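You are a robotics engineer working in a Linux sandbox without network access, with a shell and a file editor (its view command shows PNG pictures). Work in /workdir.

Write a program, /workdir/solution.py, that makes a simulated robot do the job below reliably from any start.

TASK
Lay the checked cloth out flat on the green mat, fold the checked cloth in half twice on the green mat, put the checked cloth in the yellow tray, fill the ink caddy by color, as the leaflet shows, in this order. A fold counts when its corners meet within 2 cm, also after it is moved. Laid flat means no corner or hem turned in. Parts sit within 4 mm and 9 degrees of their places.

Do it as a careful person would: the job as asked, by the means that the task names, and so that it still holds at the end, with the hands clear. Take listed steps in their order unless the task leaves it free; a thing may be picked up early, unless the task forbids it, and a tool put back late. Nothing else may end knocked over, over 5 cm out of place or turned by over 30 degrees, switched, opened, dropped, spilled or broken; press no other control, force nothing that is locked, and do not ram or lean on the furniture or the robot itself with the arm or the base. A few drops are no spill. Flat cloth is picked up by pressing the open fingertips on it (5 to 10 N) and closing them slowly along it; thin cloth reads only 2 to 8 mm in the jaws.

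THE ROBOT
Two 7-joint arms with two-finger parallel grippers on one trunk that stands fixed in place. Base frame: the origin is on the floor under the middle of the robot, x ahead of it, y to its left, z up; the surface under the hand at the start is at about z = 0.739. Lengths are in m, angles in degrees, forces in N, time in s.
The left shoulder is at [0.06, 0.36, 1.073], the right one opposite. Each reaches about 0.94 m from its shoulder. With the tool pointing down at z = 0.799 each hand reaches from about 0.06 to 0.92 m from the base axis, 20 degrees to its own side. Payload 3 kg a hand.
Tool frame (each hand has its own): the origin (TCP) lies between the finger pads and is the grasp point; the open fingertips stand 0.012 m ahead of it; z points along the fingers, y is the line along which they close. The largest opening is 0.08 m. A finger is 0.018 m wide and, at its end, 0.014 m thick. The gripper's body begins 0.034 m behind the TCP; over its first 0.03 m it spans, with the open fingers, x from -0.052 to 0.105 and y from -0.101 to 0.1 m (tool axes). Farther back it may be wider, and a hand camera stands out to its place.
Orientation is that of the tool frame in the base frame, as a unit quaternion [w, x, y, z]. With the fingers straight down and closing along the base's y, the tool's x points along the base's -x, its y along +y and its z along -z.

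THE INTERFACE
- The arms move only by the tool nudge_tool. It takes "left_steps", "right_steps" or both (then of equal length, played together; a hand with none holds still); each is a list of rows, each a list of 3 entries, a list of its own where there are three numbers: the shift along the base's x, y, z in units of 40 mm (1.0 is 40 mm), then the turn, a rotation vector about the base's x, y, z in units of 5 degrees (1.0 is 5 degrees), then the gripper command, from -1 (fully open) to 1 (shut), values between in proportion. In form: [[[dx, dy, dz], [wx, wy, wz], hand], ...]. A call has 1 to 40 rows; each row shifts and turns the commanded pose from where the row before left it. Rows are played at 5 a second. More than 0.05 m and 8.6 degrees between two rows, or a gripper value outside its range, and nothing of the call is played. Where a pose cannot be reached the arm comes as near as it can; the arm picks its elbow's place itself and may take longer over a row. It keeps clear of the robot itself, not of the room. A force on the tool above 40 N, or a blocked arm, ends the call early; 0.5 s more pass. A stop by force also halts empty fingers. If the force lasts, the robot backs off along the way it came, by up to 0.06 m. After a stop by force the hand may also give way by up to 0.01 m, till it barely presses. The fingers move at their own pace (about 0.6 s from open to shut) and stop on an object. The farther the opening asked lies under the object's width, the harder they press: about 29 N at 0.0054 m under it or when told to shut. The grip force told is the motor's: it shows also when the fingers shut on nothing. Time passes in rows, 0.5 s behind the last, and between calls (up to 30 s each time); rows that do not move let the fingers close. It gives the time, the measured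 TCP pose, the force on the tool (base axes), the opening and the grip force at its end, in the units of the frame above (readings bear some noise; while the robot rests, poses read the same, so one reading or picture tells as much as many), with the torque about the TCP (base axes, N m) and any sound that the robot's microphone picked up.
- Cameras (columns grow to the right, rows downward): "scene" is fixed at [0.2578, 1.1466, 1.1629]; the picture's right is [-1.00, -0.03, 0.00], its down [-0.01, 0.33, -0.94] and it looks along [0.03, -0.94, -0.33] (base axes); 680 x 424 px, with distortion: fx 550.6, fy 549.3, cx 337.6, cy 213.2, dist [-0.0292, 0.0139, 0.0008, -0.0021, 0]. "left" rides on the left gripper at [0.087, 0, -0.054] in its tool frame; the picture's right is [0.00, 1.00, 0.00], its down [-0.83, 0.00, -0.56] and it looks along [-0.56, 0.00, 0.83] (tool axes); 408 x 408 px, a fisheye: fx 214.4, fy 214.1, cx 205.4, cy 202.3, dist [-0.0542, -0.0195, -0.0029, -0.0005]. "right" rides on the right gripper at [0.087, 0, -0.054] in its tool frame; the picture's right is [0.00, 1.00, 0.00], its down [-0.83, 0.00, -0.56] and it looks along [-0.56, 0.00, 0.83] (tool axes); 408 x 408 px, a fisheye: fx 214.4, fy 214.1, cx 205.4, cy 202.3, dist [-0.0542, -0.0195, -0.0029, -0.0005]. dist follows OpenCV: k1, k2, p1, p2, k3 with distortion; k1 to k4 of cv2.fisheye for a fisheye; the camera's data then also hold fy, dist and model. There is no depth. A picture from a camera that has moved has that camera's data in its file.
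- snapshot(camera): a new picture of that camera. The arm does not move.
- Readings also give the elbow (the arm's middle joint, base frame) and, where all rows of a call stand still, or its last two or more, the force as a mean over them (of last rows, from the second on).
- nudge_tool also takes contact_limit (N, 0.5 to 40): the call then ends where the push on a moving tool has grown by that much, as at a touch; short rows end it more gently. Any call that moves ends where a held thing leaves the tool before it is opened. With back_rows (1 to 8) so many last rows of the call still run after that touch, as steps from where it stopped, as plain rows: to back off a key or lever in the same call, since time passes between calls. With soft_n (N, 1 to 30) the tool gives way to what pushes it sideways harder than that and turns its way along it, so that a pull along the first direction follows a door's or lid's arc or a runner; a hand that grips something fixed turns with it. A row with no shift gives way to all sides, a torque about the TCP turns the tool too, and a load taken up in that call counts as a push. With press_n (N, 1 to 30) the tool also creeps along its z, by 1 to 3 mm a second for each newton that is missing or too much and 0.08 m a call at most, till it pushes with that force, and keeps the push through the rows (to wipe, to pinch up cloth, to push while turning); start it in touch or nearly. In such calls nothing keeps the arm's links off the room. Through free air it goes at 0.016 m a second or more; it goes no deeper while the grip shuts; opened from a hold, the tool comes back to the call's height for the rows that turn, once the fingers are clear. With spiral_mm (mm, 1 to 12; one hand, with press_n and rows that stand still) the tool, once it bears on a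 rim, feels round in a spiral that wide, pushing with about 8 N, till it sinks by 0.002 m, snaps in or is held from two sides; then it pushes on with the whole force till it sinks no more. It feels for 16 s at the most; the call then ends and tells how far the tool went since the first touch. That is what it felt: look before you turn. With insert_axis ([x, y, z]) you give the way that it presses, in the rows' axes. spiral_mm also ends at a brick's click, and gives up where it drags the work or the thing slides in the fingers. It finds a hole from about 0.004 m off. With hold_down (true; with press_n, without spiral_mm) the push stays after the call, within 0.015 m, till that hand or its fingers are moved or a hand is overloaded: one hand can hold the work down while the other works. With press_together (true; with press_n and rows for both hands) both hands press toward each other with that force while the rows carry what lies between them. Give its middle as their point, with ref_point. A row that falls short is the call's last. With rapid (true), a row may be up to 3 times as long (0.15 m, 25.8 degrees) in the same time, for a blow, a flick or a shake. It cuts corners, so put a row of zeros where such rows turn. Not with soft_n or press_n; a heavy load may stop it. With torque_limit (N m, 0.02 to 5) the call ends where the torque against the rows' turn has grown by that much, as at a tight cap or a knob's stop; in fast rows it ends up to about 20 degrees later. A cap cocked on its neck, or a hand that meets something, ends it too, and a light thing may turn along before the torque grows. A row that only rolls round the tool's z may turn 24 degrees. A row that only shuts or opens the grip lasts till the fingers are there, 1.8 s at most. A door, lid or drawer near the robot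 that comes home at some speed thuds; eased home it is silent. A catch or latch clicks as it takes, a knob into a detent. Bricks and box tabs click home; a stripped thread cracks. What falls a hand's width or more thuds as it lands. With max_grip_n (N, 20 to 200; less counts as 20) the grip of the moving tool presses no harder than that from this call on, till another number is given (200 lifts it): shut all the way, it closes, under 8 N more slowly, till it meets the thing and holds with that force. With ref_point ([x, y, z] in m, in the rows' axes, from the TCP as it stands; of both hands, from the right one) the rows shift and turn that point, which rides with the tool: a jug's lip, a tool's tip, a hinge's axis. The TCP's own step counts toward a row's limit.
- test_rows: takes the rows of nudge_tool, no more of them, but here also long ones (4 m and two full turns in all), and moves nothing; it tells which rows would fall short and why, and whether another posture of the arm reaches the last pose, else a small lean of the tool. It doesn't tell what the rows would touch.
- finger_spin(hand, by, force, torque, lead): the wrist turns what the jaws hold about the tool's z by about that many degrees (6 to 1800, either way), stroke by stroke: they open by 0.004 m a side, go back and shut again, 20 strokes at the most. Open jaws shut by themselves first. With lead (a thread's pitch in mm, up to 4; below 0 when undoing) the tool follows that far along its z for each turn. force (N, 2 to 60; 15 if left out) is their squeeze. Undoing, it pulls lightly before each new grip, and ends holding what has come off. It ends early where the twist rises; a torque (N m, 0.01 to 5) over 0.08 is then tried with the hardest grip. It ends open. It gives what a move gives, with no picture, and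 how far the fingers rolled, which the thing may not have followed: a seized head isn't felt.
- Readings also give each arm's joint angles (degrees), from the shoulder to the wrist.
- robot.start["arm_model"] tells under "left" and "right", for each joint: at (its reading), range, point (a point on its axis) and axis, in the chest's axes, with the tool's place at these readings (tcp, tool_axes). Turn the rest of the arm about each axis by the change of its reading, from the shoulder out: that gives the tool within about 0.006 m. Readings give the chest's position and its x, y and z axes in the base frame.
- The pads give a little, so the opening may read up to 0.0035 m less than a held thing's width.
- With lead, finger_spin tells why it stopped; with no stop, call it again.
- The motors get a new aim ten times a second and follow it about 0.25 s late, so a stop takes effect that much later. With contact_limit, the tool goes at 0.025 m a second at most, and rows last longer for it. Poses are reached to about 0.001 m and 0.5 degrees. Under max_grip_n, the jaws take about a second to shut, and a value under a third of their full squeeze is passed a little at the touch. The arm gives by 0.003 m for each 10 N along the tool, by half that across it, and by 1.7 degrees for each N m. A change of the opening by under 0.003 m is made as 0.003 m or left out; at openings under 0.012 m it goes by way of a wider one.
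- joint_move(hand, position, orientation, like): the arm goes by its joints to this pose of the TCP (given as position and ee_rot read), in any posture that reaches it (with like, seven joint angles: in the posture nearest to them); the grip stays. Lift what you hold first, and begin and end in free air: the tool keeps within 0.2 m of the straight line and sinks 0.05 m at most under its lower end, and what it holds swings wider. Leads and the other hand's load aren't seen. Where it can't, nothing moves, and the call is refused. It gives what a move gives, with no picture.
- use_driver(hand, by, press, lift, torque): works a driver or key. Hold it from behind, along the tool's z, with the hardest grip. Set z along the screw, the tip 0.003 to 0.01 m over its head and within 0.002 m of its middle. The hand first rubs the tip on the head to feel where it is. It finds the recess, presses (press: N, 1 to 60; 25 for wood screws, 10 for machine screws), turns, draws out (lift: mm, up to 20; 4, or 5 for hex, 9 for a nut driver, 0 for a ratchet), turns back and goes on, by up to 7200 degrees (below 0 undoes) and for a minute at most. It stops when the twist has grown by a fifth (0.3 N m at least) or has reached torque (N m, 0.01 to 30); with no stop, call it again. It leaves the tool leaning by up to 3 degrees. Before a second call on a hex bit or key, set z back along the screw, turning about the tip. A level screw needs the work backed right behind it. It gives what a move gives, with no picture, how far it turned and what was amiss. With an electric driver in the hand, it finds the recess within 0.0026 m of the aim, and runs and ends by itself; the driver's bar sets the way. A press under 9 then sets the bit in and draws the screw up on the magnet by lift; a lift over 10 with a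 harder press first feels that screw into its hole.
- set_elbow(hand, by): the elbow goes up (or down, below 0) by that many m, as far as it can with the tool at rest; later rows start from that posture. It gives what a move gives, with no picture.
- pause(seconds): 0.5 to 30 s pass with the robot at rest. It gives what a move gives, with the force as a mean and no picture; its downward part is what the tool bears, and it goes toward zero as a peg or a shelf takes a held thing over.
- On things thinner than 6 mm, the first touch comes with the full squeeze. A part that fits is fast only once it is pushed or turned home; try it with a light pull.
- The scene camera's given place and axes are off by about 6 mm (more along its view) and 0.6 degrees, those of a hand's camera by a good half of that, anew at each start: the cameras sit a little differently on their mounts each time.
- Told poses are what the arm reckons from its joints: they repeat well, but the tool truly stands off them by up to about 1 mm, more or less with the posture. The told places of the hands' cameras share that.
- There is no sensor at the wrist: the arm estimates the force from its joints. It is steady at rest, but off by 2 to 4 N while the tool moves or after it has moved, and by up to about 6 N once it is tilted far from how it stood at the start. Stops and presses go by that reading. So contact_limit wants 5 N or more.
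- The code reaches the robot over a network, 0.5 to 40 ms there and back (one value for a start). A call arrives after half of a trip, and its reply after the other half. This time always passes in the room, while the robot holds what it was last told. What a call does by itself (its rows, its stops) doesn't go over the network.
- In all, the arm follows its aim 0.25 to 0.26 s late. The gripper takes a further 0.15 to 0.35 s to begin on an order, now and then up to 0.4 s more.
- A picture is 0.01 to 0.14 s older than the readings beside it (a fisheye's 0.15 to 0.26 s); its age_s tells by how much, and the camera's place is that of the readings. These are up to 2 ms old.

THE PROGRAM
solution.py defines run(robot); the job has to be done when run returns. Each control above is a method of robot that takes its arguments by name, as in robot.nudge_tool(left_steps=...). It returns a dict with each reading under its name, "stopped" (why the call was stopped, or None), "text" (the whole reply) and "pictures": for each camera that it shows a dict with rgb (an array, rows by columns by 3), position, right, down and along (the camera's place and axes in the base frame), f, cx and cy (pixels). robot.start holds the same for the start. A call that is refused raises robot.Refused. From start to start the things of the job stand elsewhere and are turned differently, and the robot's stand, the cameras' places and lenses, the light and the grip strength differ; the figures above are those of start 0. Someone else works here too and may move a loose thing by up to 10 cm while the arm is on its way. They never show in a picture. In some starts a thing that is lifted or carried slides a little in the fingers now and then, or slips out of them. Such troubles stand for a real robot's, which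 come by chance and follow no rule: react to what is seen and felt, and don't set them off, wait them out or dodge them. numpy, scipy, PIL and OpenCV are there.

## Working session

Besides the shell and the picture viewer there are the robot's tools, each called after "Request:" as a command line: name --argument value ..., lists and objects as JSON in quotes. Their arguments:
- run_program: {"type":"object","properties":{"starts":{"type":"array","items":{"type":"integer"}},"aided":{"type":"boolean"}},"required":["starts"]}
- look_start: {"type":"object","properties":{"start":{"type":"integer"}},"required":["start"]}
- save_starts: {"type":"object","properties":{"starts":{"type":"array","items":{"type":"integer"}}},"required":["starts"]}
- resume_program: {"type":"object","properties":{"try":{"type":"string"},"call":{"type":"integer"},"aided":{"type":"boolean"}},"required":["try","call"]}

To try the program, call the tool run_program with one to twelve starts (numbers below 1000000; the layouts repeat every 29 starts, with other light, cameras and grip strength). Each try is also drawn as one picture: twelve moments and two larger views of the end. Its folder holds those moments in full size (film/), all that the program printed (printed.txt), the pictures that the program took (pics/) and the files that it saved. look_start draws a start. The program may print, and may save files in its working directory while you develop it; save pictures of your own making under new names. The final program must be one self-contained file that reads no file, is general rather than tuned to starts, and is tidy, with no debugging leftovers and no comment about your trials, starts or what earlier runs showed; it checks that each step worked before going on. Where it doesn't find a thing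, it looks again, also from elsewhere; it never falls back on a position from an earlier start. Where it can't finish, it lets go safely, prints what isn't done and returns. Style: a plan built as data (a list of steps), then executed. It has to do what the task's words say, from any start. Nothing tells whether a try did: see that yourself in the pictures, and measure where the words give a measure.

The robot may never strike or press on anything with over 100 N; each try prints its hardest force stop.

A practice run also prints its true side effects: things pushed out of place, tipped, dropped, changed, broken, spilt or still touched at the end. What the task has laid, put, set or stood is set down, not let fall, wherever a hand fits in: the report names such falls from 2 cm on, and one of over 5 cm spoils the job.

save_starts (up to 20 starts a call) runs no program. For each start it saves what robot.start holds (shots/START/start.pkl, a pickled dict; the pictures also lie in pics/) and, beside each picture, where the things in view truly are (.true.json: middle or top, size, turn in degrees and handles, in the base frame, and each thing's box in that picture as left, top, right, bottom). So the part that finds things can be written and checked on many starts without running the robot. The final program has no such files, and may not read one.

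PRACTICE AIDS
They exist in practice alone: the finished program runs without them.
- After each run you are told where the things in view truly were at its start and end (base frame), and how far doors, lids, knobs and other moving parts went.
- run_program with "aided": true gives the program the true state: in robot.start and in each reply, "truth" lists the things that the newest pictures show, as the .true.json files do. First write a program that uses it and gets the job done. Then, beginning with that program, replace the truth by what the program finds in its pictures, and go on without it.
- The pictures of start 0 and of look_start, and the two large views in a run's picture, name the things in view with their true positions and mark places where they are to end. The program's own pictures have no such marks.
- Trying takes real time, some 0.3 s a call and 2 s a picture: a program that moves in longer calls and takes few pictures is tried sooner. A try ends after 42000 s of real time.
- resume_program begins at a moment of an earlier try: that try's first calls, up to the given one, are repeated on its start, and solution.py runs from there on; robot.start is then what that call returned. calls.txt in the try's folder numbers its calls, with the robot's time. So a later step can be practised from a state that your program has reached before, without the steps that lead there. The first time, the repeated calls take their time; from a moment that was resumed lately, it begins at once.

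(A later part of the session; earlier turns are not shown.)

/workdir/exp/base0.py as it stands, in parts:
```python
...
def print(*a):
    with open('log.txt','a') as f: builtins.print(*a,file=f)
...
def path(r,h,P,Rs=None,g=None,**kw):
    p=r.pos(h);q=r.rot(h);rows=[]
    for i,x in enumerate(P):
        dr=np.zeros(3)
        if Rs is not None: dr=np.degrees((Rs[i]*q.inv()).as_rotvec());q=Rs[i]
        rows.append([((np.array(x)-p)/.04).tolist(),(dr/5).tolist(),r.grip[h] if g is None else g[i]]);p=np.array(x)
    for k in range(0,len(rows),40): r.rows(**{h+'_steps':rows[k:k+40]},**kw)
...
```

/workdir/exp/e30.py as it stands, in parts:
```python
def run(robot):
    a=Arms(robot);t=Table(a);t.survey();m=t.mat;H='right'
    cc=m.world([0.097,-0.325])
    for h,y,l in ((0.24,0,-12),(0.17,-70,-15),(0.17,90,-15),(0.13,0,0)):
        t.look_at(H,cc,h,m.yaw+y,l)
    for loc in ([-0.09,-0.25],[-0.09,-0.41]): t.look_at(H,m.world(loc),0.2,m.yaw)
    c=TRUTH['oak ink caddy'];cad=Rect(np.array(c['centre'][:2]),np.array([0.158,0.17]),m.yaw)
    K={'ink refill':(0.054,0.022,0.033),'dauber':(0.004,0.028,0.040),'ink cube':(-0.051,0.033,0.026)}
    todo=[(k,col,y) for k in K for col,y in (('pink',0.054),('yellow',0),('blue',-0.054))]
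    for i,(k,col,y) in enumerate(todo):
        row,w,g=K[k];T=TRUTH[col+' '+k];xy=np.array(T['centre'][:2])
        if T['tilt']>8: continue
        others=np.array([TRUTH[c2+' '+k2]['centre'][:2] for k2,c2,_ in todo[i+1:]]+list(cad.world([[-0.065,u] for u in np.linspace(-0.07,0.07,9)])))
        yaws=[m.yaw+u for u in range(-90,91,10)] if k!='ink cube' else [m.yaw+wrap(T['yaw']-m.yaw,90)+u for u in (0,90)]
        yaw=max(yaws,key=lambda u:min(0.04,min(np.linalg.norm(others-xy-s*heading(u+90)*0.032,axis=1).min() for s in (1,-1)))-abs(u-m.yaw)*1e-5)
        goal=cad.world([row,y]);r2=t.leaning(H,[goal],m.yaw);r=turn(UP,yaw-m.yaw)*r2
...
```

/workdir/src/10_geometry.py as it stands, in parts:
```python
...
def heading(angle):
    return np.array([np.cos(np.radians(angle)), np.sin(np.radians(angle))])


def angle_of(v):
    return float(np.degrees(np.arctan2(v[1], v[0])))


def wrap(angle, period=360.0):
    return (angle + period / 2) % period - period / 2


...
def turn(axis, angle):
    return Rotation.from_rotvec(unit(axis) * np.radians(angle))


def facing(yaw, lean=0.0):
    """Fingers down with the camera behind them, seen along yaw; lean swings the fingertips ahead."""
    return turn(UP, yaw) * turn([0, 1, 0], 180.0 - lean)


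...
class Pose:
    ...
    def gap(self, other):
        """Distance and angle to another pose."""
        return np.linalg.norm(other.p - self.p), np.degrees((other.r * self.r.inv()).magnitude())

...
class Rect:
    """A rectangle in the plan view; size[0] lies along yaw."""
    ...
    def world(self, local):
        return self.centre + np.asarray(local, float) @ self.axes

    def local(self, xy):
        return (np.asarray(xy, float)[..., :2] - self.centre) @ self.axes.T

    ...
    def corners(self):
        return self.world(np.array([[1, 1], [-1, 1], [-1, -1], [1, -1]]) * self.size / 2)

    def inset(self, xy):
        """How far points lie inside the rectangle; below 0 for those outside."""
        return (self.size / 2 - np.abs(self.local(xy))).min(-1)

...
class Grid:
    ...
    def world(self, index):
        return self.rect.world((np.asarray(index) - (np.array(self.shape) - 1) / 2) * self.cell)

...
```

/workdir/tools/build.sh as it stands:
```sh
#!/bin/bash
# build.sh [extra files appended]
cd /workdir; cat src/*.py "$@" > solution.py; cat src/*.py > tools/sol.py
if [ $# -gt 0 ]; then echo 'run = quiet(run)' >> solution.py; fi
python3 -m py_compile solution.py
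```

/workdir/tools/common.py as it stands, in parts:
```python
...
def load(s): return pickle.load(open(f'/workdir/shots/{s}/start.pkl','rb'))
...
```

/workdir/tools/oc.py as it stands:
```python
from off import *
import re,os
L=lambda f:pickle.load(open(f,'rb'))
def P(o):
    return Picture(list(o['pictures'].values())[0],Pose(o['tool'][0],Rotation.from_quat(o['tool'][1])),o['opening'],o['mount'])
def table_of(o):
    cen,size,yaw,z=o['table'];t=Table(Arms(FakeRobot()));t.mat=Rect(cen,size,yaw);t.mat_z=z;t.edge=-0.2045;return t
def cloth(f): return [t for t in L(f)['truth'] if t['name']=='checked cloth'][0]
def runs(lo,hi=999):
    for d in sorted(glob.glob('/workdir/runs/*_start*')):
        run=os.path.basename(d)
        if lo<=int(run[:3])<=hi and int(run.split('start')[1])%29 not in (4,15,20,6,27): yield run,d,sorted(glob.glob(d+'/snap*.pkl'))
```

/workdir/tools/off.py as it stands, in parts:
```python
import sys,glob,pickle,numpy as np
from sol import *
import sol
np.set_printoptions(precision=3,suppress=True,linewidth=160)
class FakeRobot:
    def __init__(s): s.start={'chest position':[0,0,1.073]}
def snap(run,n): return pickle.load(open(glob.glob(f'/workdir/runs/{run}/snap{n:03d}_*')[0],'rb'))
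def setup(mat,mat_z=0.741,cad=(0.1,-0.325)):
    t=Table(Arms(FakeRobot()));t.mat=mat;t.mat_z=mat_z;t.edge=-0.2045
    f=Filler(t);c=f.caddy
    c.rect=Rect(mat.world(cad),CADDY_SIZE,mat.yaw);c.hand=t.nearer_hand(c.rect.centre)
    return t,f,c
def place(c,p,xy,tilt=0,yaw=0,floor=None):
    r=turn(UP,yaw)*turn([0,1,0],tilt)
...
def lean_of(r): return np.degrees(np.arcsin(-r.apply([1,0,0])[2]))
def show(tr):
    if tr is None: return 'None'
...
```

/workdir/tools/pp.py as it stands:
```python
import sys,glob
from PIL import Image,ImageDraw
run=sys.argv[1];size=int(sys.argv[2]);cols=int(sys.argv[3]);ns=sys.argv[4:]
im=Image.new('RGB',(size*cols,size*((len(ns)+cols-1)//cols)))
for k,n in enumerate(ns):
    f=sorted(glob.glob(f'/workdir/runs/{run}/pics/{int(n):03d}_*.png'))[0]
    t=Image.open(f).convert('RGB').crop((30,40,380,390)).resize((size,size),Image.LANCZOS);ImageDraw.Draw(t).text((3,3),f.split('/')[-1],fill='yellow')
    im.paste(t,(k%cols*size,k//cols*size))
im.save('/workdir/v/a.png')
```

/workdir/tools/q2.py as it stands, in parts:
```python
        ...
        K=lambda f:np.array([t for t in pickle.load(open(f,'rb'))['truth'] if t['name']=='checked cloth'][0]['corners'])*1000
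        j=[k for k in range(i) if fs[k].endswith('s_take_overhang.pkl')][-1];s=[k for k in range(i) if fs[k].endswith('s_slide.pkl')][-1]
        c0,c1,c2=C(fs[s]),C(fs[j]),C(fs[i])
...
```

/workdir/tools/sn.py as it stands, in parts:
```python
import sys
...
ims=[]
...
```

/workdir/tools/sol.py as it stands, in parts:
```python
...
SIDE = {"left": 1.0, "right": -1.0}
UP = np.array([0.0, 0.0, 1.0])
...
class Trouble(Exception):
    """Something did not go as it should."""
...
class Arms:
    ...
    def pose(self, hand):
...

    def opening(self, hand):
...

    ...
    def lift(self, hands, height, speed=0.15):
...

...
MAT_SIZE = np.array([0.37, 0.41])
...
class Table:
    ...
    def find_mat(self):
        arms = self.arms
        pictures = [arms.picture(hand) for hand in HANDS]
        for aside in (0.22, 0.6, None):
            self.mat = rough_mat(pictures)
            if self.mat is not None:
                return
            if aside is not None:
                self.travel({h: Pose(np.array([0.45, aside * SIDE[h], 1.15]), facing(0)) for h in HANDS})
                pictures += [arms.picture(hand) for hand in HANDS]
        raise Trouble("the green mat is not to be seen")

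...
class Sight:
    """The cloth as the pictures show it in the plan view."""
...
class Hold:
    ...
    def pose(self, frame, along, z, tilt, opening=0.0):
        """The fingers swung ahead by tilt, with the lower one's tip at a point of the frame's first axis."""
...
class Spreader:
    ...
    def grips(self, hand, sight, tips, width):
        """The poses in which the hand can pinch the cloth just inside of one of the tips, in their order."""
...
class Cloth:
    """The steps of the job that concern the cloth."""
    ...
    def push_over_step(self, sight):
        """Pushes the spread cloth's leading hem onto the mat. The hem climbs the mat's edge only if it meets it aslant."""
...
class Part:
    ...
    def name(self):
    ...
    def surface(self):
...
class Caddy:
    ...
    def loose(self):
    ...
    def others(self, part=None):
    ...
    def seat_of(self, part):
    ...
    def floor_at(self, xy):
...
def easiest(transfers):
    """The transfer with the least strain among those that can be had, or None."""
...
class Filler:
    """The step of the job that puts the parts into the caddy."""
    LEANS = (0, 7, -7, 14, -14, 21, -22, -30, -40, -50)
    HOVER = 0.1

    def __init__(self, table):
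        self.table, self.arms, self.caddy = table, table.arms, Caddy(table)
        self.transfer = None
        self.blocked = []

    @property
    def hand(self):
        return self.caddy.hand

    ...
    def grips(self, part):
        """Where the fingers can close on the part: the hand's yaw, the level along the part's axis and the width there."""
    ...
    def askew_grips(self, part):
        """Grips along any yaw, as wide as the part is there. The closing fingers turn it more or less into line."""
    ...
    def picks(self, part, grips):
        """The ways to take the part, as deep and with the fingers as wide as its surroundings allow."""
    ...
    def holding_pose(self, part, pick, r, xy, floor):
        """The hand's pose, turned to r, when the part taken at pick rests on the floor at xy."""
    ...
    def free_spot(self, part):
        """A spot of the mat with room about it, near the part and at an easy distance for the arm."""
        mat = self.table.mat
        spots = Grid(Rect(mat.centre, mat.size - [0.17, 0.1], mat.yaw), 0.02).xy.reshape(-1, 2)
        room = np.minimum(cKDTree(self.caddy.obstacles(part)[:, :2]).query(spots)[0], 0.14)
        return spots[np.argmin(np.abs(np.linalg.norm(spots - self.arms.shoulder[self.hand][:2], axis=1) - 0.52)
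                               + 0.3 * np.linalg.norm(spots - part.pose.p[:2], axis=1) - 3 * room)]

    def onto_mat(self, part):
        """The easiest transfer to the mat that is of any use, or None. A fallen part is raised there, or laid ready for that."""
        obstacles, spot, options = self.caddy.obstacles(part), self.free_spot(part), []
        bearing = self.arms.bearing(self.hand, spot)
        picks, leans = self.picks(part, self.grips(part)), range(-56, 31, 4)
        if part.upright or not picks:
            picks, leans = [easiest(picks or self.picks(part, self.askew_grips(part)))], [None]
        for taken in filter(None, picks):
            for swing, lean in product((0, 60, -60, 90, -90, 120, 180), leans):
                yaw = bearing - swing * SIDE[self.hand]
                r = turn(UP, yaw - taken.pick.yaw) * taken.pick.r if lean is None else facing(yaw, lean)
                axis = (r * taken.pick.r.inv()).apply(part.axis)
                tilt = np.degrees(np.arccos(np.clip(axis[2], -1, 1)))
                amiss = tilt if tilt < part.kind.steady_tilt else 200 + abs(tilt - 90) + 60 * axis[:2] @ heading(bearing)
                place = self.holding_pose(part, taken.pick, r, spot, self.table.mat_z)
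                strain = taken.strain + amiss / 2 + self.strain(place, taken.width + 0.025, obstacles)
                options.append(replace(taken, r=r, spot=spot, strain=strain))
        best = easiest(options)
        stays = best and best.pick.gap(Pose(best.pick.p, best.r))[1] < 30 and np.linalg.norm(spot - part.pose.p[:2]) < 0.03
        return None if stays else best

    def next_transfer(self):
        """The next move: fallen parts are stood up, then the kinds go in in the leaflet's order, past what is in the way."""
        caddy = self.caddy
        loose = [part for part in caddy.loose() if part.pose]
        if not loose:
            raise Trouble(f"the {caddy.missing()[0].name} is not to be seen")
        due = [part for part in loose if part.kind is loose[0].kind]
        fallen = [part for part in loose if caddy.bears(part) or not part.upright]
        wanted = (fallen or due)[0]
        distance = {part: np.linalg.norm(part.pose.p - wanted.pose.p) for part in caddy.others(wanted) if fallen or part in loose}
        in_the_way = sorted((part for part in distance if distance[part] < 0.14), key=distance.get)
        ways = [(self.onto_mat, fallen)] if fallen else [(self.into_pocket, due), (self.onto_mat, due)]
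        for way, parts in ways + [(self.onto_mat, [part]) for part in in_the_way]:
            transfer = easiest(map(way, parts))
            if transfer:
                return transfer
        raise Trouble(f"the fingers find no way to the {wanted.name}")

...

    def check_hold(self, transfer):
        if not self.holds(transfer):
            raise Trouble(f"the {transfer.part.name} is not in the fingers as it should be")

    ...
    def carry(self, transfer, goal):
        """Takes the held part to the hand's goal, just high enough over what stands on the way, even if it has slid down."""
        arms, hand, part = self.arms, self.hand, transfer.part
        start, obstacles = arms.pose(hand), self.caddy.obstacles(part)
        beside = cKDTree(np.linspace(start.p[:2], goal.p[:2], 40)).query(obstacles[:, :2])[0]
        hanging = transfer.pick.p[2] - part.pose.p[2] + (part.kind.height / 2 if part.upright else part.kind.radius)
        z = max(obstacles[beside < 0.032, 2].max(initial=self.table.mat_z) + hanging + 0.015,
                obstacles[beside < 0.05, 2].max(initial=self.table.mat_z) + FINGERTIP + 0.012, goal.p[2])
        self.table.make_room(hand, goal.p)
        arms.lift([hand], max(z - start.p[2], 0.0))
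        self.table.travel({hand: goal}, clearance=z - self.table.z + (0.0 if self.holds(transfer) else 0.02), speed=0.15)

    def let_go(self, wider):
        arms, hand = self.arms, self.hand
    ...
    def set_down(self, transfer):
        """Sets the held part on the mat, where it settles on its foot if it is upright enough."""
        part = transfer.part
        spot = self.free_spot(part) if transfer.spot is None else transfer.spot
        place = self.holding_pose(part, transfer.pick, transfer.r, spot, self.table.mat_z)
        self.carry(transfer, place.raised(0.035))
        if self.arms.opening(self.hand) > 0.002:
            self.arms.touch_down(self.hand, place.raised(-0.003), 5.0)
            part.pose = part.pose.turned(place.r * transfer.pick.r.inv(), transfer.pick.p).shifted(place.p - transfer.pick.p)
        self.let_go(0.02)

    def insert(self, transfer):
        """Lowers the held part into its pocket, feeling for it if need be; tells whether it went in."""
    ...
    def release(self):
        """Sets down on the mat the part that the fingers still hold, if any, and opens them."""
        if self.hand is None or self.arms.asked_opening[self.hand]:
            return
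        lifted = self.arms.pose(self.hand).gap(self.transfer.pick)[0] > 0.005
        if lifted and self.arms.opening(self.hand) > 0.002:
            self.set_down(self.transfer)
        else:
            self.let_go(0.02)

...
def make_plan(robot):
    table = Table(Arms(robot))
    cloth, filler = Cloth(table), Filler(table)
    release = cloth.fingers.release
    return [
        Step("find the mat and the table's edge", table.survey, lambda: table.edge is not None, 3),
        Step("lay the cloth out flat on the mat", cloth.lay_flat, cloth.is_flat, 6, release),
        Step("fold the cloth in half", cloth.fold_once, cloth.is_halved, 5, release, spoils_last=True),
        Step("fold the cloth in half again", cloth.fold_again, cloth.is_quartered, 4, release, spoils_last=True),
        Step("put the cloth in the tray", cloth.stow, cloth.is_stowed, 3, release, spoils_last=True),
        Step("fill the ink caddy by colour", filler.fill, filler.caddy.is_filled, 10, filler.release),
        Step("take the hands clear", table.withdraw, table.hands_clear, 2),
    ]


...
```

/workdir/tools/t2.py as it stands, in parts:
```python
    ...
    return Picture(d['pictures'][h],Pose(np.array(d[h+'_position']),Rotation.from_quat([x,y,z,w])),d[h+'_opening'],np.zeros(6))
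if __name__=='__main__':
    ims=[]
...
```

View /workdir/v/a.png

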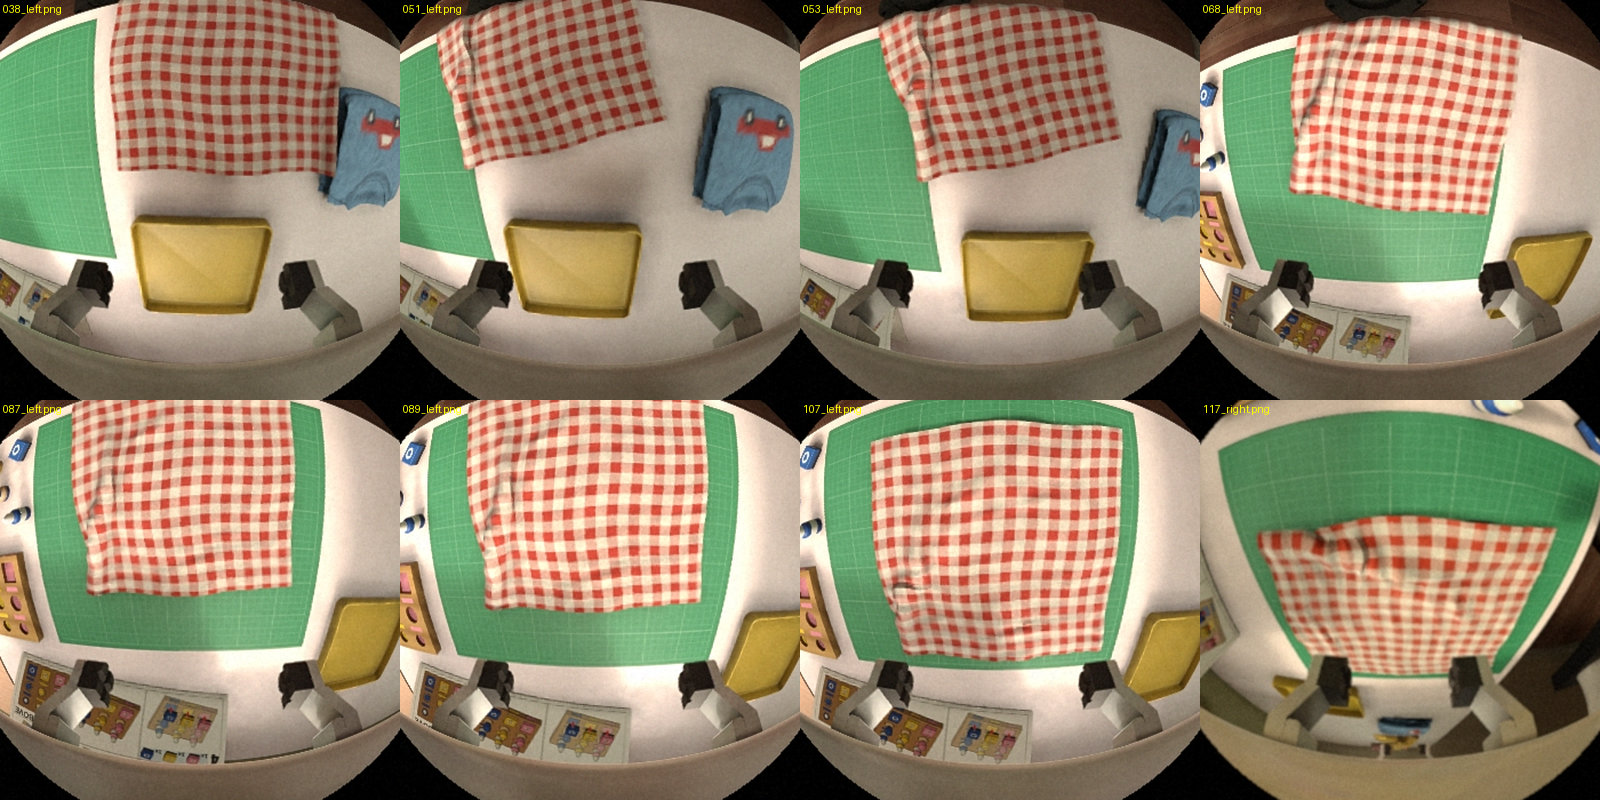

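```bash
cd /workdir && ls runs/136_start300/pics | grep png | sed -n '62,135p' | sed 's/_right.png//' | tr '\n' ' '; cd tools; cat > t300.py <<'E'
from off import *
mat=Rect(np.array([0.503,0.151]),MAT_SIZE,4.0)
t,f,c=setup(mat,0.75,(0.097,-0.325));print(c.hand)
P=c.parts
c.seated=P[:4]
for p in c.seated: p.pose=c.seat_of(p)
for p,xy in zip([P[4]]+P[6:],[(0.421,-0.089),(0.348,-0.173),(0.368,-0.25),(0.36,-0.088)]): place(c,p,np.array(xy))
for tilt in (90,97):
  for yaw in range(0,360,30):
    place(c,P[5],np.array([0.411,0.067]),tilt,yaw)
    print(tilt,yaw,show(f.onto_mat(P[5]))[12:])
E
python3 t300.py
```

```text
288 291 294 296 298 300 302 304 306 309 311 313 315 317 319 321 323 325 329 331 333 335 337 339 341 343 347 350 352 355 366 369 372 375 377 379 381 383 385 387 394 400 402 410 414 417 420 422 425 428 431 433 435 437 439 447 451 454 457 459 463 466 468 470 472 474 476 488 491 494 496 498 500 502 right
90 0 pick yaw -180 lean 21 -> yaw 50 lean -56 tilt 13 strain 15.8 spot [0.419 0.065]
90 30 pick yaw -150 lean 21 -> yaw 50 lean -56 tilt 13 strain 15.5 spot [0.419 0.065]
90 60 pick yaw -120 lean 21 -> yaw 50 lean -56 tilt 13 strain 15.1 spot [0.419 0.065]
90 90 pick yaw 90 lean -40 -> yaw -10 lean 28 tilt 22 strain 17.8 spot [0.419 0.065]
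90 120 pick yaw 120 lean -40 -> yaw -10 lean 28 tilt 22 strain 18.1 spot [0.419 0.065]
90 150 pick yaw -30 lean 21 -> yaw 50 lean -56 tilt 13 strain 14.5 spot [0.419 0.065]
90 180 pick yaw 0 lean 21 -> yaw 50 lean -56 tilt 13 strain 14.4 spot [0.419 0.065]
90 210 pick yaw -150 lean -40 -> yaw -10 lean 28 tilt 22 strain 18.5 spot [0.419 0.065]
90 240 pick yaw -120 lean -40 -> yaw -10 lean 28 tilt 22 strain 18.2 spot [0.419 0.065]
90 270 pick yaw 90 lean 21 -> yaw 50 lean -56 tilt 13 strain 15.1 spot [0.419 0.065]
90 300 pick yaw 120 lean 14 -> yaw 50 lean -56 tilt 20 strain 19.8 spot [0.419 0.065]
90 330 pick yaw 150 lean 21 -> yaw 50 lean -56 tilt 13 strain 15.4 spot [0.419 0.065]
97 0 pick yaw -180 lean 21 -> yaw 50 lean -56 tilt 20 strain 19.3 spot [0.419 0.065]
97 30 pick yaw -150 lean 21 -> yaw 50 lean -56 tilt 20 strain 19.0 spot [0.419 0.065]
97 60 pick yaw -120 lean 21 -> yaw 50 lean -56 tilt 20 strain 18.6 spot [0.419 0.065]
97 90 pick yaw 90 lean -7 -> yaw -130 lean 0 tilt 90 strain 71.5 spot [0.419 0.065]
97 120 pick yaw 120 lean -7 -> yaw -130 lean 0 tilt 90 strain 71.8 spot [0.419 0.065]
97 150 pick yaw -30 lean 21 -> yaw 50 lean -56 tilt 20 strain 18.0 spot [0.419 0.065]
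97 180 pick yaw 0 lean 21 -> yaw 50 lean -56 tilt 20 strain 17.9 spot [0.419 0.065]
97 210 
97 240 
97 270 pick yaw 90 lean 21 -> yaw 50 lean -56 tilt 20 strain 18.6 spot [0.419 0.065]
97 300 pick yaw 120 lean 0 -> yaw 50 lean -8 tilt 89 strain 71.6 spot [0.419 0.065]
97 330 pick yaw 150 lean 21 -> yaw 50 lean -56 tilt 20 strain 18.9 spot [0.419 0.065]
```

```bash
cd /workdir && python3 tools/pp.py 136_start300 320 4 355 387 394 400 402 410 439 447
```

```text
(no output)
```

View /workdir/v/a.png

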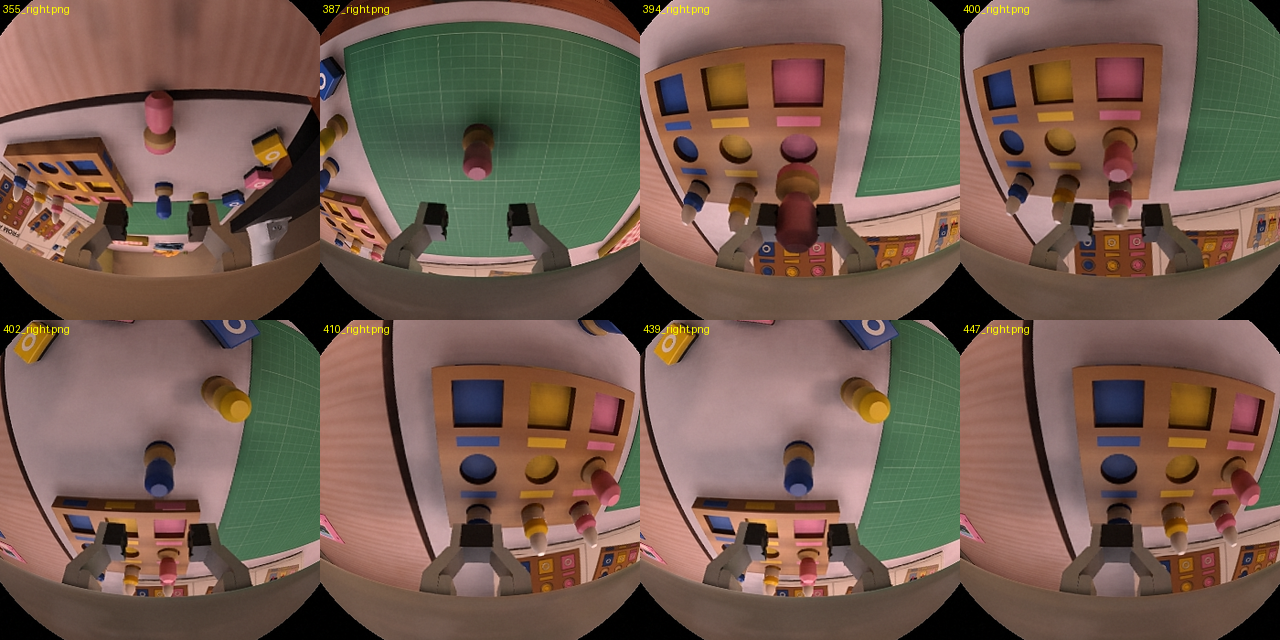

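```bash
cd /workdir && ls runs/136_start300/pics | grep png | sed -n '125,150p' | sed 's/_right.png//' | tr '\n' ' '; python3 tools/pp.py 136_start300 320 4 466 474 476 488 498 500 502 504
```

```text
470 472 474 476 488 491 494 496 498 500 502 504 506 508 511 514 516 519 523 525 527 529 531 533 535 537 
```

View /workdir/v/a.png

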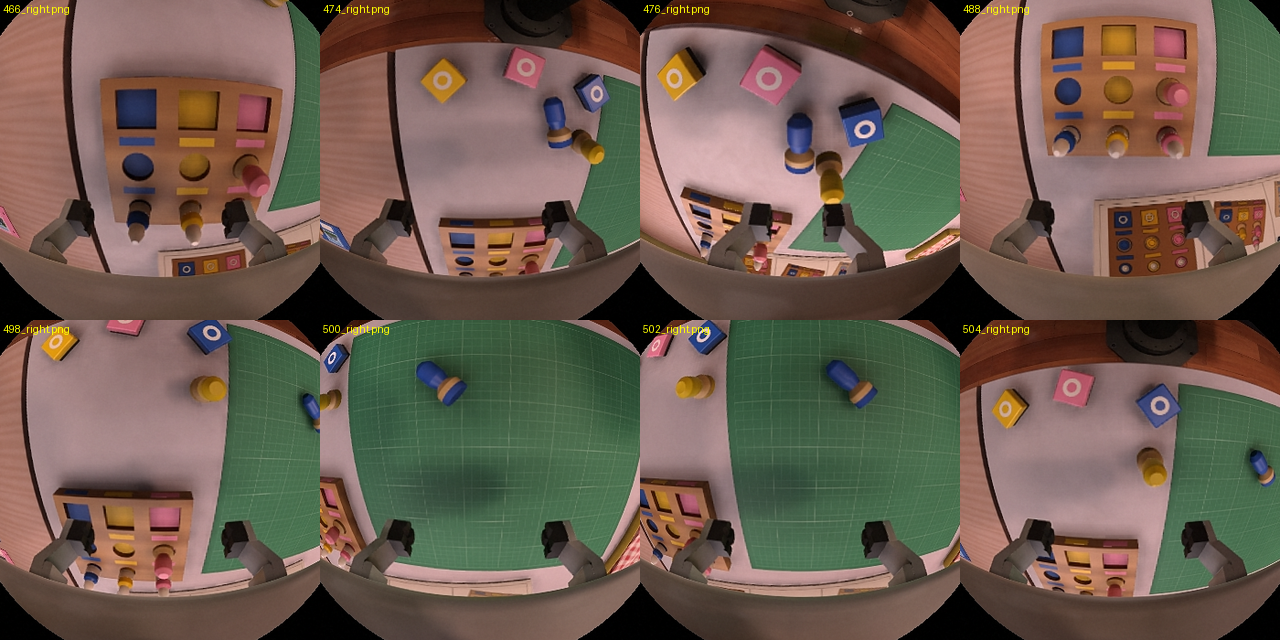

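```bash
cd /workdir/tools && cat > plansim.py <<'E'
from off import *
import json,collections
def layout(s):
    d={}
    for f in glob.glob(f'/workdir/shots/{s}/pics/*.true.json'):
        j=json.load(open(f))
        for t in (j if isinstance(j,list) else j.get('things',j.get('truth',[]))): d[t['name']]=t
    return d
def lie(c,p,xy,yaw,rng,floor=None):
    tilt={'refill':90,'dauber':95,'cube':90}[p.kind.name]+rng.normal(0,2.5)*(not p.kind.square)
    place(c,p,xy,tilt,yaw,floor)
def trial(seed,verbose=False):
    rng=np.random.default_rng(seed);s=seed%29
    d=layout(s);m=d['green mat'];mat=Rect(np.array(m['top'][:2]),MAT_SIZE,wrap(m['yaw']+90,180))
    t,f,c=setup(mat,m['top'][2],(0.098,-0.325));P=c.parts
    k=int(rng.integers(9));c.seated=P[:k]
    for p in c.seated: p.pose=c.seat_of(p)
    for p in P[k:]:
        T=d.get(p.name.replace('refill','ink refill').replace('cube','ink cube'))
        if T is None: return None
        place(c,p,np.array(T['centre'][:2]),0,T['yaw'],t.z)
    p=P[k];a=p.pose.p[:2];b=c.rect.world(p.pocket)
    for _ in range(200):
        xy=a+(b-a)*rng.uniform()+rng.normal(0,0.04,2);floor=c.top if c.rect.inset(xy)>0 else c.floor_at(xy)
        u=rng.random()
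        if u<0.25: place(c,p,xy,0,rng.uniform(0,360),floor)
        elif p.kind.square and u<0.5: place(c,p,xy,180,rng.uniform(0,360),floor)
        else: lie(c,p,xy,rng.uniform(0,360),rng,floor)
        S=p.surface()
        if mat.local(xy)[0]>-0.19 and cKDTree(np.concatenate([o.surface() for o in c.others(p)])).query(S)[0].min()>0.005 and min(np.linalg.norm((o.pose.p-p.pose.p)[:2]) for o in c.others(p))>0.025 and (floor==c.top or c.rect.inset(S).max()<0): break
    desc='L%d %s tilt %d at %s'%(s,p.name,p.tilt,(c.rect.local(xy)*1000).round())
    for n in range(30):
        if not c.loose(): return ('ok',n-(9-k),desc)
        try: tr=f.next_transfer()
        except Trouble as e: return ('dead',n,desc+' '+str(e)[27:])
        if verbose: print(show(tr),'w',round(tr.width,3))
        q=tr.part;c.seated=[o for o in c.seated if o is not q]
        if tr.spot is None: c.seated.append(q);q.pose=c.seat_of(q);continue
        r=tr.r*tr.pick.r.inv()*q.pose.r;ax=r.apply(UP);tilt=np.degrees(np.arccos(np.clip(ax[2],-1,1)))
        xy=tr.spot+rng.normal(0,0.004,2)
        if tilt<q.kind.steady_tilt: place(c,q,xy,0,angle_of(r.apply([0,1,0])))
        elif q.kind.square and tilt>125: place(c,q,xy,180,angle_of(r.apply([0,1,0])))
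        else: lie(c,q,xy,angle_of(ax)+rng.normal(0,5),rng)
    return ('loop',n,desc)
if __name__=='__main__':
    if len(sys.argv)==2: print(trial(int(sys.argv[1]),True));sys.exit()
    from multiprocessing import Pool
    seeds=range(int(sys.argv[1]),int(sys.argv[2]))
    R=Pool(2).map(trial,seeds)
    print(collections.Counter((r[0],r[1]) if r[0]=='ok' else r[0] for r in R if r).most_common())
    for s,r in zip(seeds,R):
        if r and r[0]!='ok': print(s,*r)
E
cd /workdir && python3 - <<'E'
import sys
sys.path.insert(0,'tools'); from ed import *
sub('80','.query(spots)[0], 0.14)','.query(spots)[0], self.ROOM)')
sub('80','if distance[part] < 0.14)','if distance[part] < self.ROOM)')
sub('80','''    HOVER = 0.1
''','''    HOVER = 0.1
    ROOM = 0.19
''')
E
tools/build.sh; cd tools; export OMP_NUM_THREADS=1 OPENBLAS_NUM_THREADS=1; time python3 plansim.py 0 300
```

```text
[(('ok', 2), 141), (('ok', 1), 104), (('ok', 0), 46), (('ok', 3), 3), (('ok', 5), 2), ('dead', 2), (('ok', 7), 1), (('ok', 4), 1)]
186 dead 0 L12 pink refill tilt 90 at [ 46. 109.] the pink refill
201 dead 1 L27 blue refill tilt 88 at [-61.  55.] the blue refill
real	3m32.475s
user	6m35.030s
sys	0m0.203s
```

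```bash
cd /workdir/tools && export OMP_NUM_THREADS=1 OPENBLAS_NUM_THREADS=1; python3 plansim.py 186; python3 plansim.py 201; cat > t1.py <<'E'
from plansim import *
import plansim
_n=Filler.next_transfer
def nt(f):
    try: return _n(f)
    except Trouble:
        c=f.caddy;p=[p for p in c.loose() if not p.upright][0]
        print(p.name,c.rect.local(p.pose.p),p.pose.p,angle_of(p.axis),p.tilt,c.hand,'mat',f.table.mat.centre,len(f.picks(p,f.grips(p))),len(f.picks(p,f.askew_grips(p))),f.free_spot(p))
        print([(round(t.pick.yaw),round(lean_of(t.pick.r))) for t in f.picks(p,f.grips(p))])
        raise
Filler.next_transfer=nt
trial(186);trial(201)
E
python3 t1.py
```

```text
('dead', 0, 'L12 pink refill tilt 90 at [ 46. 109.] the pink refill')
blue refill pick yaw 21 lean 0 -> yaw 38 lean 0 tilt 89 strain 71.1 spot [ 0.476 -0.038] w 0.022
('dead', 1, 'L27 blue refill tilt 88 at [-61.  55.] the blue refill')
pink refill [0.046 0.109] [ 0.672 -0.12   0.755] -16.436177808272763 90.24014655023241 right mat [0.54  0.103] 0 0 [0.449 0.088]
[]
blue refill [-0.128  0.283] [ 0.476 -0.04   0.755] -141.92458552741994 95.15643397494263 right mat [0.503 0.004] 36 180 [ 0.476 -0.038]
[(-142, 0), (-142, 7), (-142, -7), (-142, 14), (-142, -14), (-142, 21), (-142, -22), (-142, -30), (-142, -40), (38, 0), (38, 7), (38, -7), (38, 14), (38, -14), (38, 21), (38, -22), (38, -30), (38, -40), (-52, 0), (-52, 7), (-52, -7), (-52, 14), (-52, -14), (-52, 21), (-52, -22), (-52, -30), (-52, -40), (128, 0), (128, 7), (128, -7), (128, 14), (128, -14), (128, 21), (128, -22), (128, -30), (128, -40)]
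```

```bash
cd /workdir && python3 - <<'E'
import sys
sys.path.insert(0,'tools'); from ed import *
fn('80','onto_mat','''    def onto_mat(self, part):
        """The easiest transfer to the mat that changes anything, or None. A fallen part is raised there, or laid ready for that."""
        obstacles, spot, options = self.caddy.obstacles(part), self.free_spot(part), []
        bearing, there = self.arms.bearing(self.hand, spot), np.linalg.norm(spot - part.pose.p[:2]) < 0.03
        picks, leans = self.picks(part, self.grips(part)), range(-56, 31, 4)
        if part.upright or not picks:
            picks, leans = [easiest(picks or self.picks(part, self.askew_grips(part)))], [None]
        for taken, swing, lean in product(filter(None, picks), (0, 60, -60, 90, -90, 120, 180), leans):
            yaw = bearing - swing * SIDE[self.hand]
            r = turn(UP, yaw - taken.pick.yaw) * taken.pick.r if lean is None else facing(yaw, lean)
            if there and (part.upright or taken.pick.gap(Pose(taken.pick.p, r))[1] < 30):
                continue
            axis = (r * taken.pick.r.inv()).apply(part.axis)
            tilt = np.degrees(np.arccos(np.clip(axis[2], -1, 1)))
            amiss = tilt if tilt < part.kind.steady_tilt else 200 + abs(tilt - 90) + 60 * axis[:2] @ heading(bearing)
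            place = self.holding_pose(part, taken.pick, r, spot, self.table.mat_z)
            strain = taken.strain + amiss / 2 + self.strain(place, taken.width + 0.025, obstacles)
            options.append(replace(taken, r=r, spot=spot, strain=strain))
        return easiest(options)
''')
sub('80','''        arms.lift([hand], max(z - start.p[2], 0.0))
''','''        arms.lift([hand], max(z - start.p[2], 0.0))
        if self.is_empty_handed():
            raise Trouble(f"the {part.name} slipped from the fingers")
''')
sub('80','''    def check_hold(self, transfer):''','''    def is_empty_handed(self):
        return self.arms.opening(self.hand) < 0.002

    def check_hold(self, transfer):''')
sub('80','        if self.arms.opening(self.hand) > 0.002:\n','        if not self.is_empty_handed():\n')
sub('80','if lifted and self.arms.opening(self.hand) > 0.002:','if lifted and not self.is_empty_handed():')
sub('90','filler.caddy.is_filled, 10,','filler.caddy.is_filled, 14,')
E
tools/build.sh; cd tools; export OMP_NUM_THREADS=1 OPENBLAS_NUM_THREADS=1; python3 plansim.py 201 | tail -1; python3 plansim.py 300 500; cat > hem.py <<'E'
from oc import *
for run,d,fs in runs(int(sys.argv[1]),int(sys.argv[2])):
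    k=[i for i,f in enumerate(fs) if f.endswith('s_slide.pkl')]
    if not k or len(fs)<=k[0]+1 or 'find' not in fs[k[0]+1]: continue
    o=L(fs[k[0]+1]);t=table_of(o)
    try: s=Sight(t,[P(o)])
    except Trouble: continue
    near,far=s.corners()[2:];hem=Rect(far,0,angle_of(far-near));l=hem.local(s.outline)
    b=l[(l[:,0]<-0.02)&(l[:,0]>-np.linalg.norm(far-near)+0.02)&(l[:,1]<0.05)]
    print(run.replace('_start',':'),int(b[:,1].max()*1000),end='; ')
E
python3 hem.py 111 134; ls -t ../exp/e*.py | head -30 | tr '\n' ' '; grep -l "push_over_step" ../exp/*.py
```

```text
('ok', 3, 'L27 blue refill tilt 88 at [-61.  55.]')
[(('ok', 2), 83), (('ok', 1), 76), (('ok', 0), 29), (('ok', 3), 5), (('ok', 5), 3), (('ok', 4), 2), (('ok', 8), 1), ('dead', 1)]
471 dead 3 L7 blue refill tilt 88 at [  48. -113.] the blue refill
113:11 1; 113:123 1; 113:13 0; 113:19 0; 113:22 5; 113:23 0; 113:24 1; 113:25 2; 113:26 0; 113:3 0; 116:123 1; 116:22 19; 116:25 1; 116:26 0; 116:3 1; 116:51 0; 116:53 0; 116:80 1; 117:16 0; 117:17 2; 117:18 3; 117:21 1; 117:22 24; 117:24 0; 117:25 2; 117:26 1; 117:28 0; 117:7 1; 119:203 0; 119:204 0; 119:205 1; 119:206 1; 119:208 2; 119:211 2; 119:212 0; 119:213 5; 119:214 0; 119:215 2; 119:216 0; 119:217 1; 126:250 4; 126:251 0; 126:253 1; 126:254 23; 126:255 0; 126:256 0; 126:257 1; 126:258 1; 132:260 1; 132:261 1; 132:262 1; 132:263 1; 132:264 0; 132:266 2; 132:268 0; 132:269 3; 132:270 0; 132:271 3; 132:272 0; 132:285 0; 134:260 1; 134:261 1; 134:262 1; 134:263 1; 134:264 1; 134:266 2; 134:268 1; 134:269 4; 134:270 0; 134:272 0; 134:273 1; 134:274 0; ../exp/e77.py ../exp/e76.py ../exp/e75.py ../exp/e74.py ../exp/e73.py ../exp/e72.py ../exp/e71.py ../exp/e70.py ../exp/e61.py ../exp/e60.py ../exp/e59.py ../exp/e58.py ../exp/e57.py ../exp/e56.py ../exp/e55.py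 ../exp/e52.py ../exp/e54.py ../exp/e53.py ../exp/e47.py ../exp/e51.py ../exp/e50.py ../exp/e49.py ../exp/e48.py ../exp/e46.py ../exp/e45.py ../exp/e44.py ../exp/e43.py ../exp/e42.py ../exp/e23.py ../exp/e41.py 
```

```bash
cd /workdir/tools && cat > hem2.py <<'E'
from oc import *
seen={}
for run,d,fs in runs(113,134):
    lay=int(run.split('start')[1])%29
    k=[i for i,f in enumerate(fs) if f.endswith('s_slide.pkl')]
    if not k or (lay in seen and lay!=22) or 'find' not in fs[k[0]-1]: continue
    o=L(fs[k[0]-1]);t=table_of(o);s=Sight(t,[P(o)])
    near,far=s.corners()[2:];l=t.mat.local(s.outline);l=l[l[:,1]<0.3]
    g=[int(1000*(l[abs(l[:,0]-x)<0.004,1].min()-0.205)) for x in (-0.195,-0.17,-0.14,-0.1,-0.05,0)]
    seen[lay]=1;print(lay,run,g,(1000*(t.mat.local(far)-[0,0.205])).round(),'hem %.1f'%wrap(angle_of(far-near)-t.mat.yaw),len(s.at_laundry))
E
python3 hem2.py | sort -n; grep -n "push_over_step" ../runs/126_start254/moves.txt | cut -c1-260 | tail -5; python3 sn.py -s 400 -c 4 126_start254,14 117_start22,14 116_start51,14 113_start22,14
```

```text
24:57.4 56 lay_flat.push_over_step._w.slide {'press_n': 8} ('left', 6, array([0.5357, 0.2919, 0.7585]), array([0.5359, 0.2919, 0.7586]), '0.2', 0.0649, 0.1, [0.7, 2.7, 6.8], [-14.8, 29.1, 18.0, 137.1, -30.4, 17.2, -49.8]) []
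25:59.4 63 lay_flat.push_over_step._w.slide {'press_n': 8} ('left', 7, array([0.5313, 0.2314, 0.7586]), array([0.5317, 0.2318, 0.7585]), '0.2', 0.0653, 0.1, [-0.1, 4.6, 7.6], [-7.8, 29.9, 18.3, 135.5, -30.2, 18.1, -42.9]) []Traceback (most recent call last):
  File "/workdir/tools/hem2.py", line 9, in <module>
    g=[int(1000*(l[abs(l[:,0]-x)<0.004,1].min()-0.205)) for x in (-0.195,-0.17,-0.14,-0.1,-0.05,0)]
                 ~~~~~~~~~~~~~~~~~~~~~~~~~~~~^^
    return umr_minimum(a, axis, None, out, keepdims, initial, where)
ValueError: zero-size array to reduction operation minimum which has no identity
```

View /workdir/v/a.png

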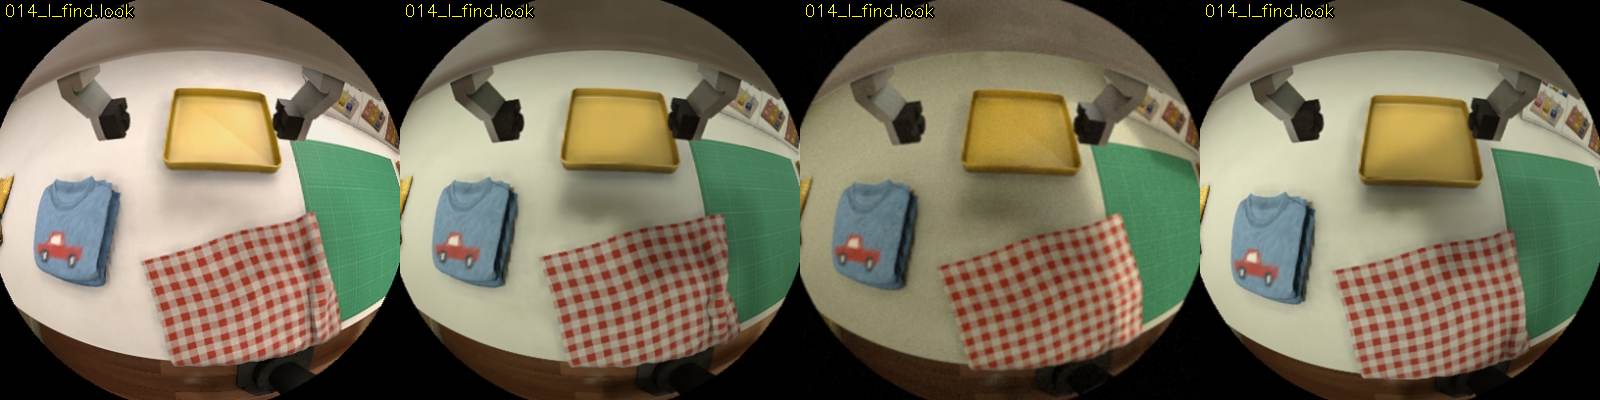

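```bash
cd /workdir/tools && cat > hem2.py <<'E'
from oc import *
seen={}
for run,d,fs in runs(113,134):
    lay=int(run.split('start')[1])%29
    k=[i for i,f in enumerate(fs) if f.endswith('s_slide.pkl')]
    if not k or (lay in seen and lay!=22) or 'find' not in fs[k[0]-1]: continue
    o=L(fs[k[0]-1]);t=table_of(o);s=Sight(t,[P(o)])
    near,far=s.corners()[2:];l=t.mat.local(s.outline);l=l[l[:,1]<0.3]
    g=[int(1000*(l[abs(l[:,0]-x)<0.004,1].min(initial=0.304)-0.205)) for x in (-0.195,-0.17,-0.14,-0.1,-0.05,0)]
    c=Cloth(t);W=[];c.fingers.slide=lambda w,*a,**k:W.append(w);t.make_room=lambda *a:0;c.push_over_step(s)
    h,w=list(W[0].items())[0]
    seen[lay]=1;print(lay,run[:3],g,(1000*(t.mat.local(far)-[0,0.205])).round(),'hem %.1f'%wrap(angle_of(far-near)-t.mat.yaw),len(s.at_laundry),h[0],round(w[0].yaw),round(lean_of(w[0].r)))
E
python3 hem2.py | sort -n
```

```text
0 119 [99, -45, -45, -47, -42, -35] [ 44. -34.] hem 2.7 0 r 92 0
1 119 [99, -24, -27, -27, -23, -20] [ 37. -19.] hem 0.8 0 l -87 14
2 119 [99, -35, -39, -45, -45, -51] [ 17. -53.] hem -6.4 0 l -90 0
3 113 [99, 3, 0, -3, -3, -9] [14. -1.] hem -1.7 0 l -98 0
5 119 [99, -30, -33, -35, -30, -30] [ 23. -29.] hem 0.4 0 r 85 0
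7 113 [99, -18, -23, -26, -26, -32] [ 16. -32.] hem -5.2 0 l -99 0
8 119 [99, -18, -23, -24, -23, -26] [ 16. -26.] hem -3.0 0 r 89 0
9 119 [99, -45, -48, -50, -45, -36] [ 42. -31.] hem 3.4 0 l -86 0
10 119 [99, -3, -11, -12, -14, -18] [  3. -19.] hem -5.5 0 l -92 22
11 113 [99, -29, -29, -29, -23, -15] [ 30. -14.] hem 4.1 0 l -86 0
12 119 [99, -29, -35, -36, -38, -42] [ 15. -43.] hem -5.2 0 l -98 0
13 113 [99, -14, -14, -14, -8, 3] [44.  8.] hem 5.3 19 l -91 0
14 119 [99, -20, -24, -26, -24, -27] [ 17. -28.] hem -3.4 0 l -87 0
16 117 [99, -36, -41, -44, -42, -39] [ 39. -40.] hem -1.5 0 l -92 0
17 117 [99, -3, -9, -12, -9, -11] [19. -2.] hem -0.8 0 l -90 0
18 117 [99, 0, -5, -11, -11, -12] [ 23. -14.] hem -5.4 0 l -99 0
19 113 [99, -14, -17, -17, -14, -9] [ 38. -10.] hem 0.4 0 l -92 0
21 117 [99, -14, -20, -23, -23, -27] [ 17. -29.] hem -5.5 0 l -90 0
22 113 [99, 29, 24, 26, 29, 27] [27. 34.] hem 0.8 111 l -93 0
22 116 [99, 27, 24, 24, 27, 27] [28. 34.] hem 0.8 112 l -93 0
22 116 [99, 29, 26, 24, 29, 27] [26. 34.] hem 0.4 108 l -94 0
22 116 [99, 29, 26, 26, 29, 29] [26. 32.] hem 0.4 111 l -94 0
22 117 [99, 29, 26, 26, 30, 29] [28. 35.] hem 0.8 112 l -93 0
22 126 [99, 29, 26, 26, 29, 29] [23. 32.] hem 0.0 109 l -94 0
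23 113 [99, 3, 0, -2, 0, -2] [19. -1.] hem -2.1 0 l -96 0
24 113 [99, 30, 26, 24, 26, 30] [35. 29.] hem -0.4 112 l -91 0
25 113 [99, 14, 9, 9, 0, 8] [11.  7.] hem -2.2 0 l -96 0
26 113 [99, 2, 0, 3, 0, 0] [26. -1.] hem -2.0 4 l -85 0
28 117 [99, -21, -26, -29, -29, -33] [ 12. -35.] hem -5.2 0 l -94 0
```

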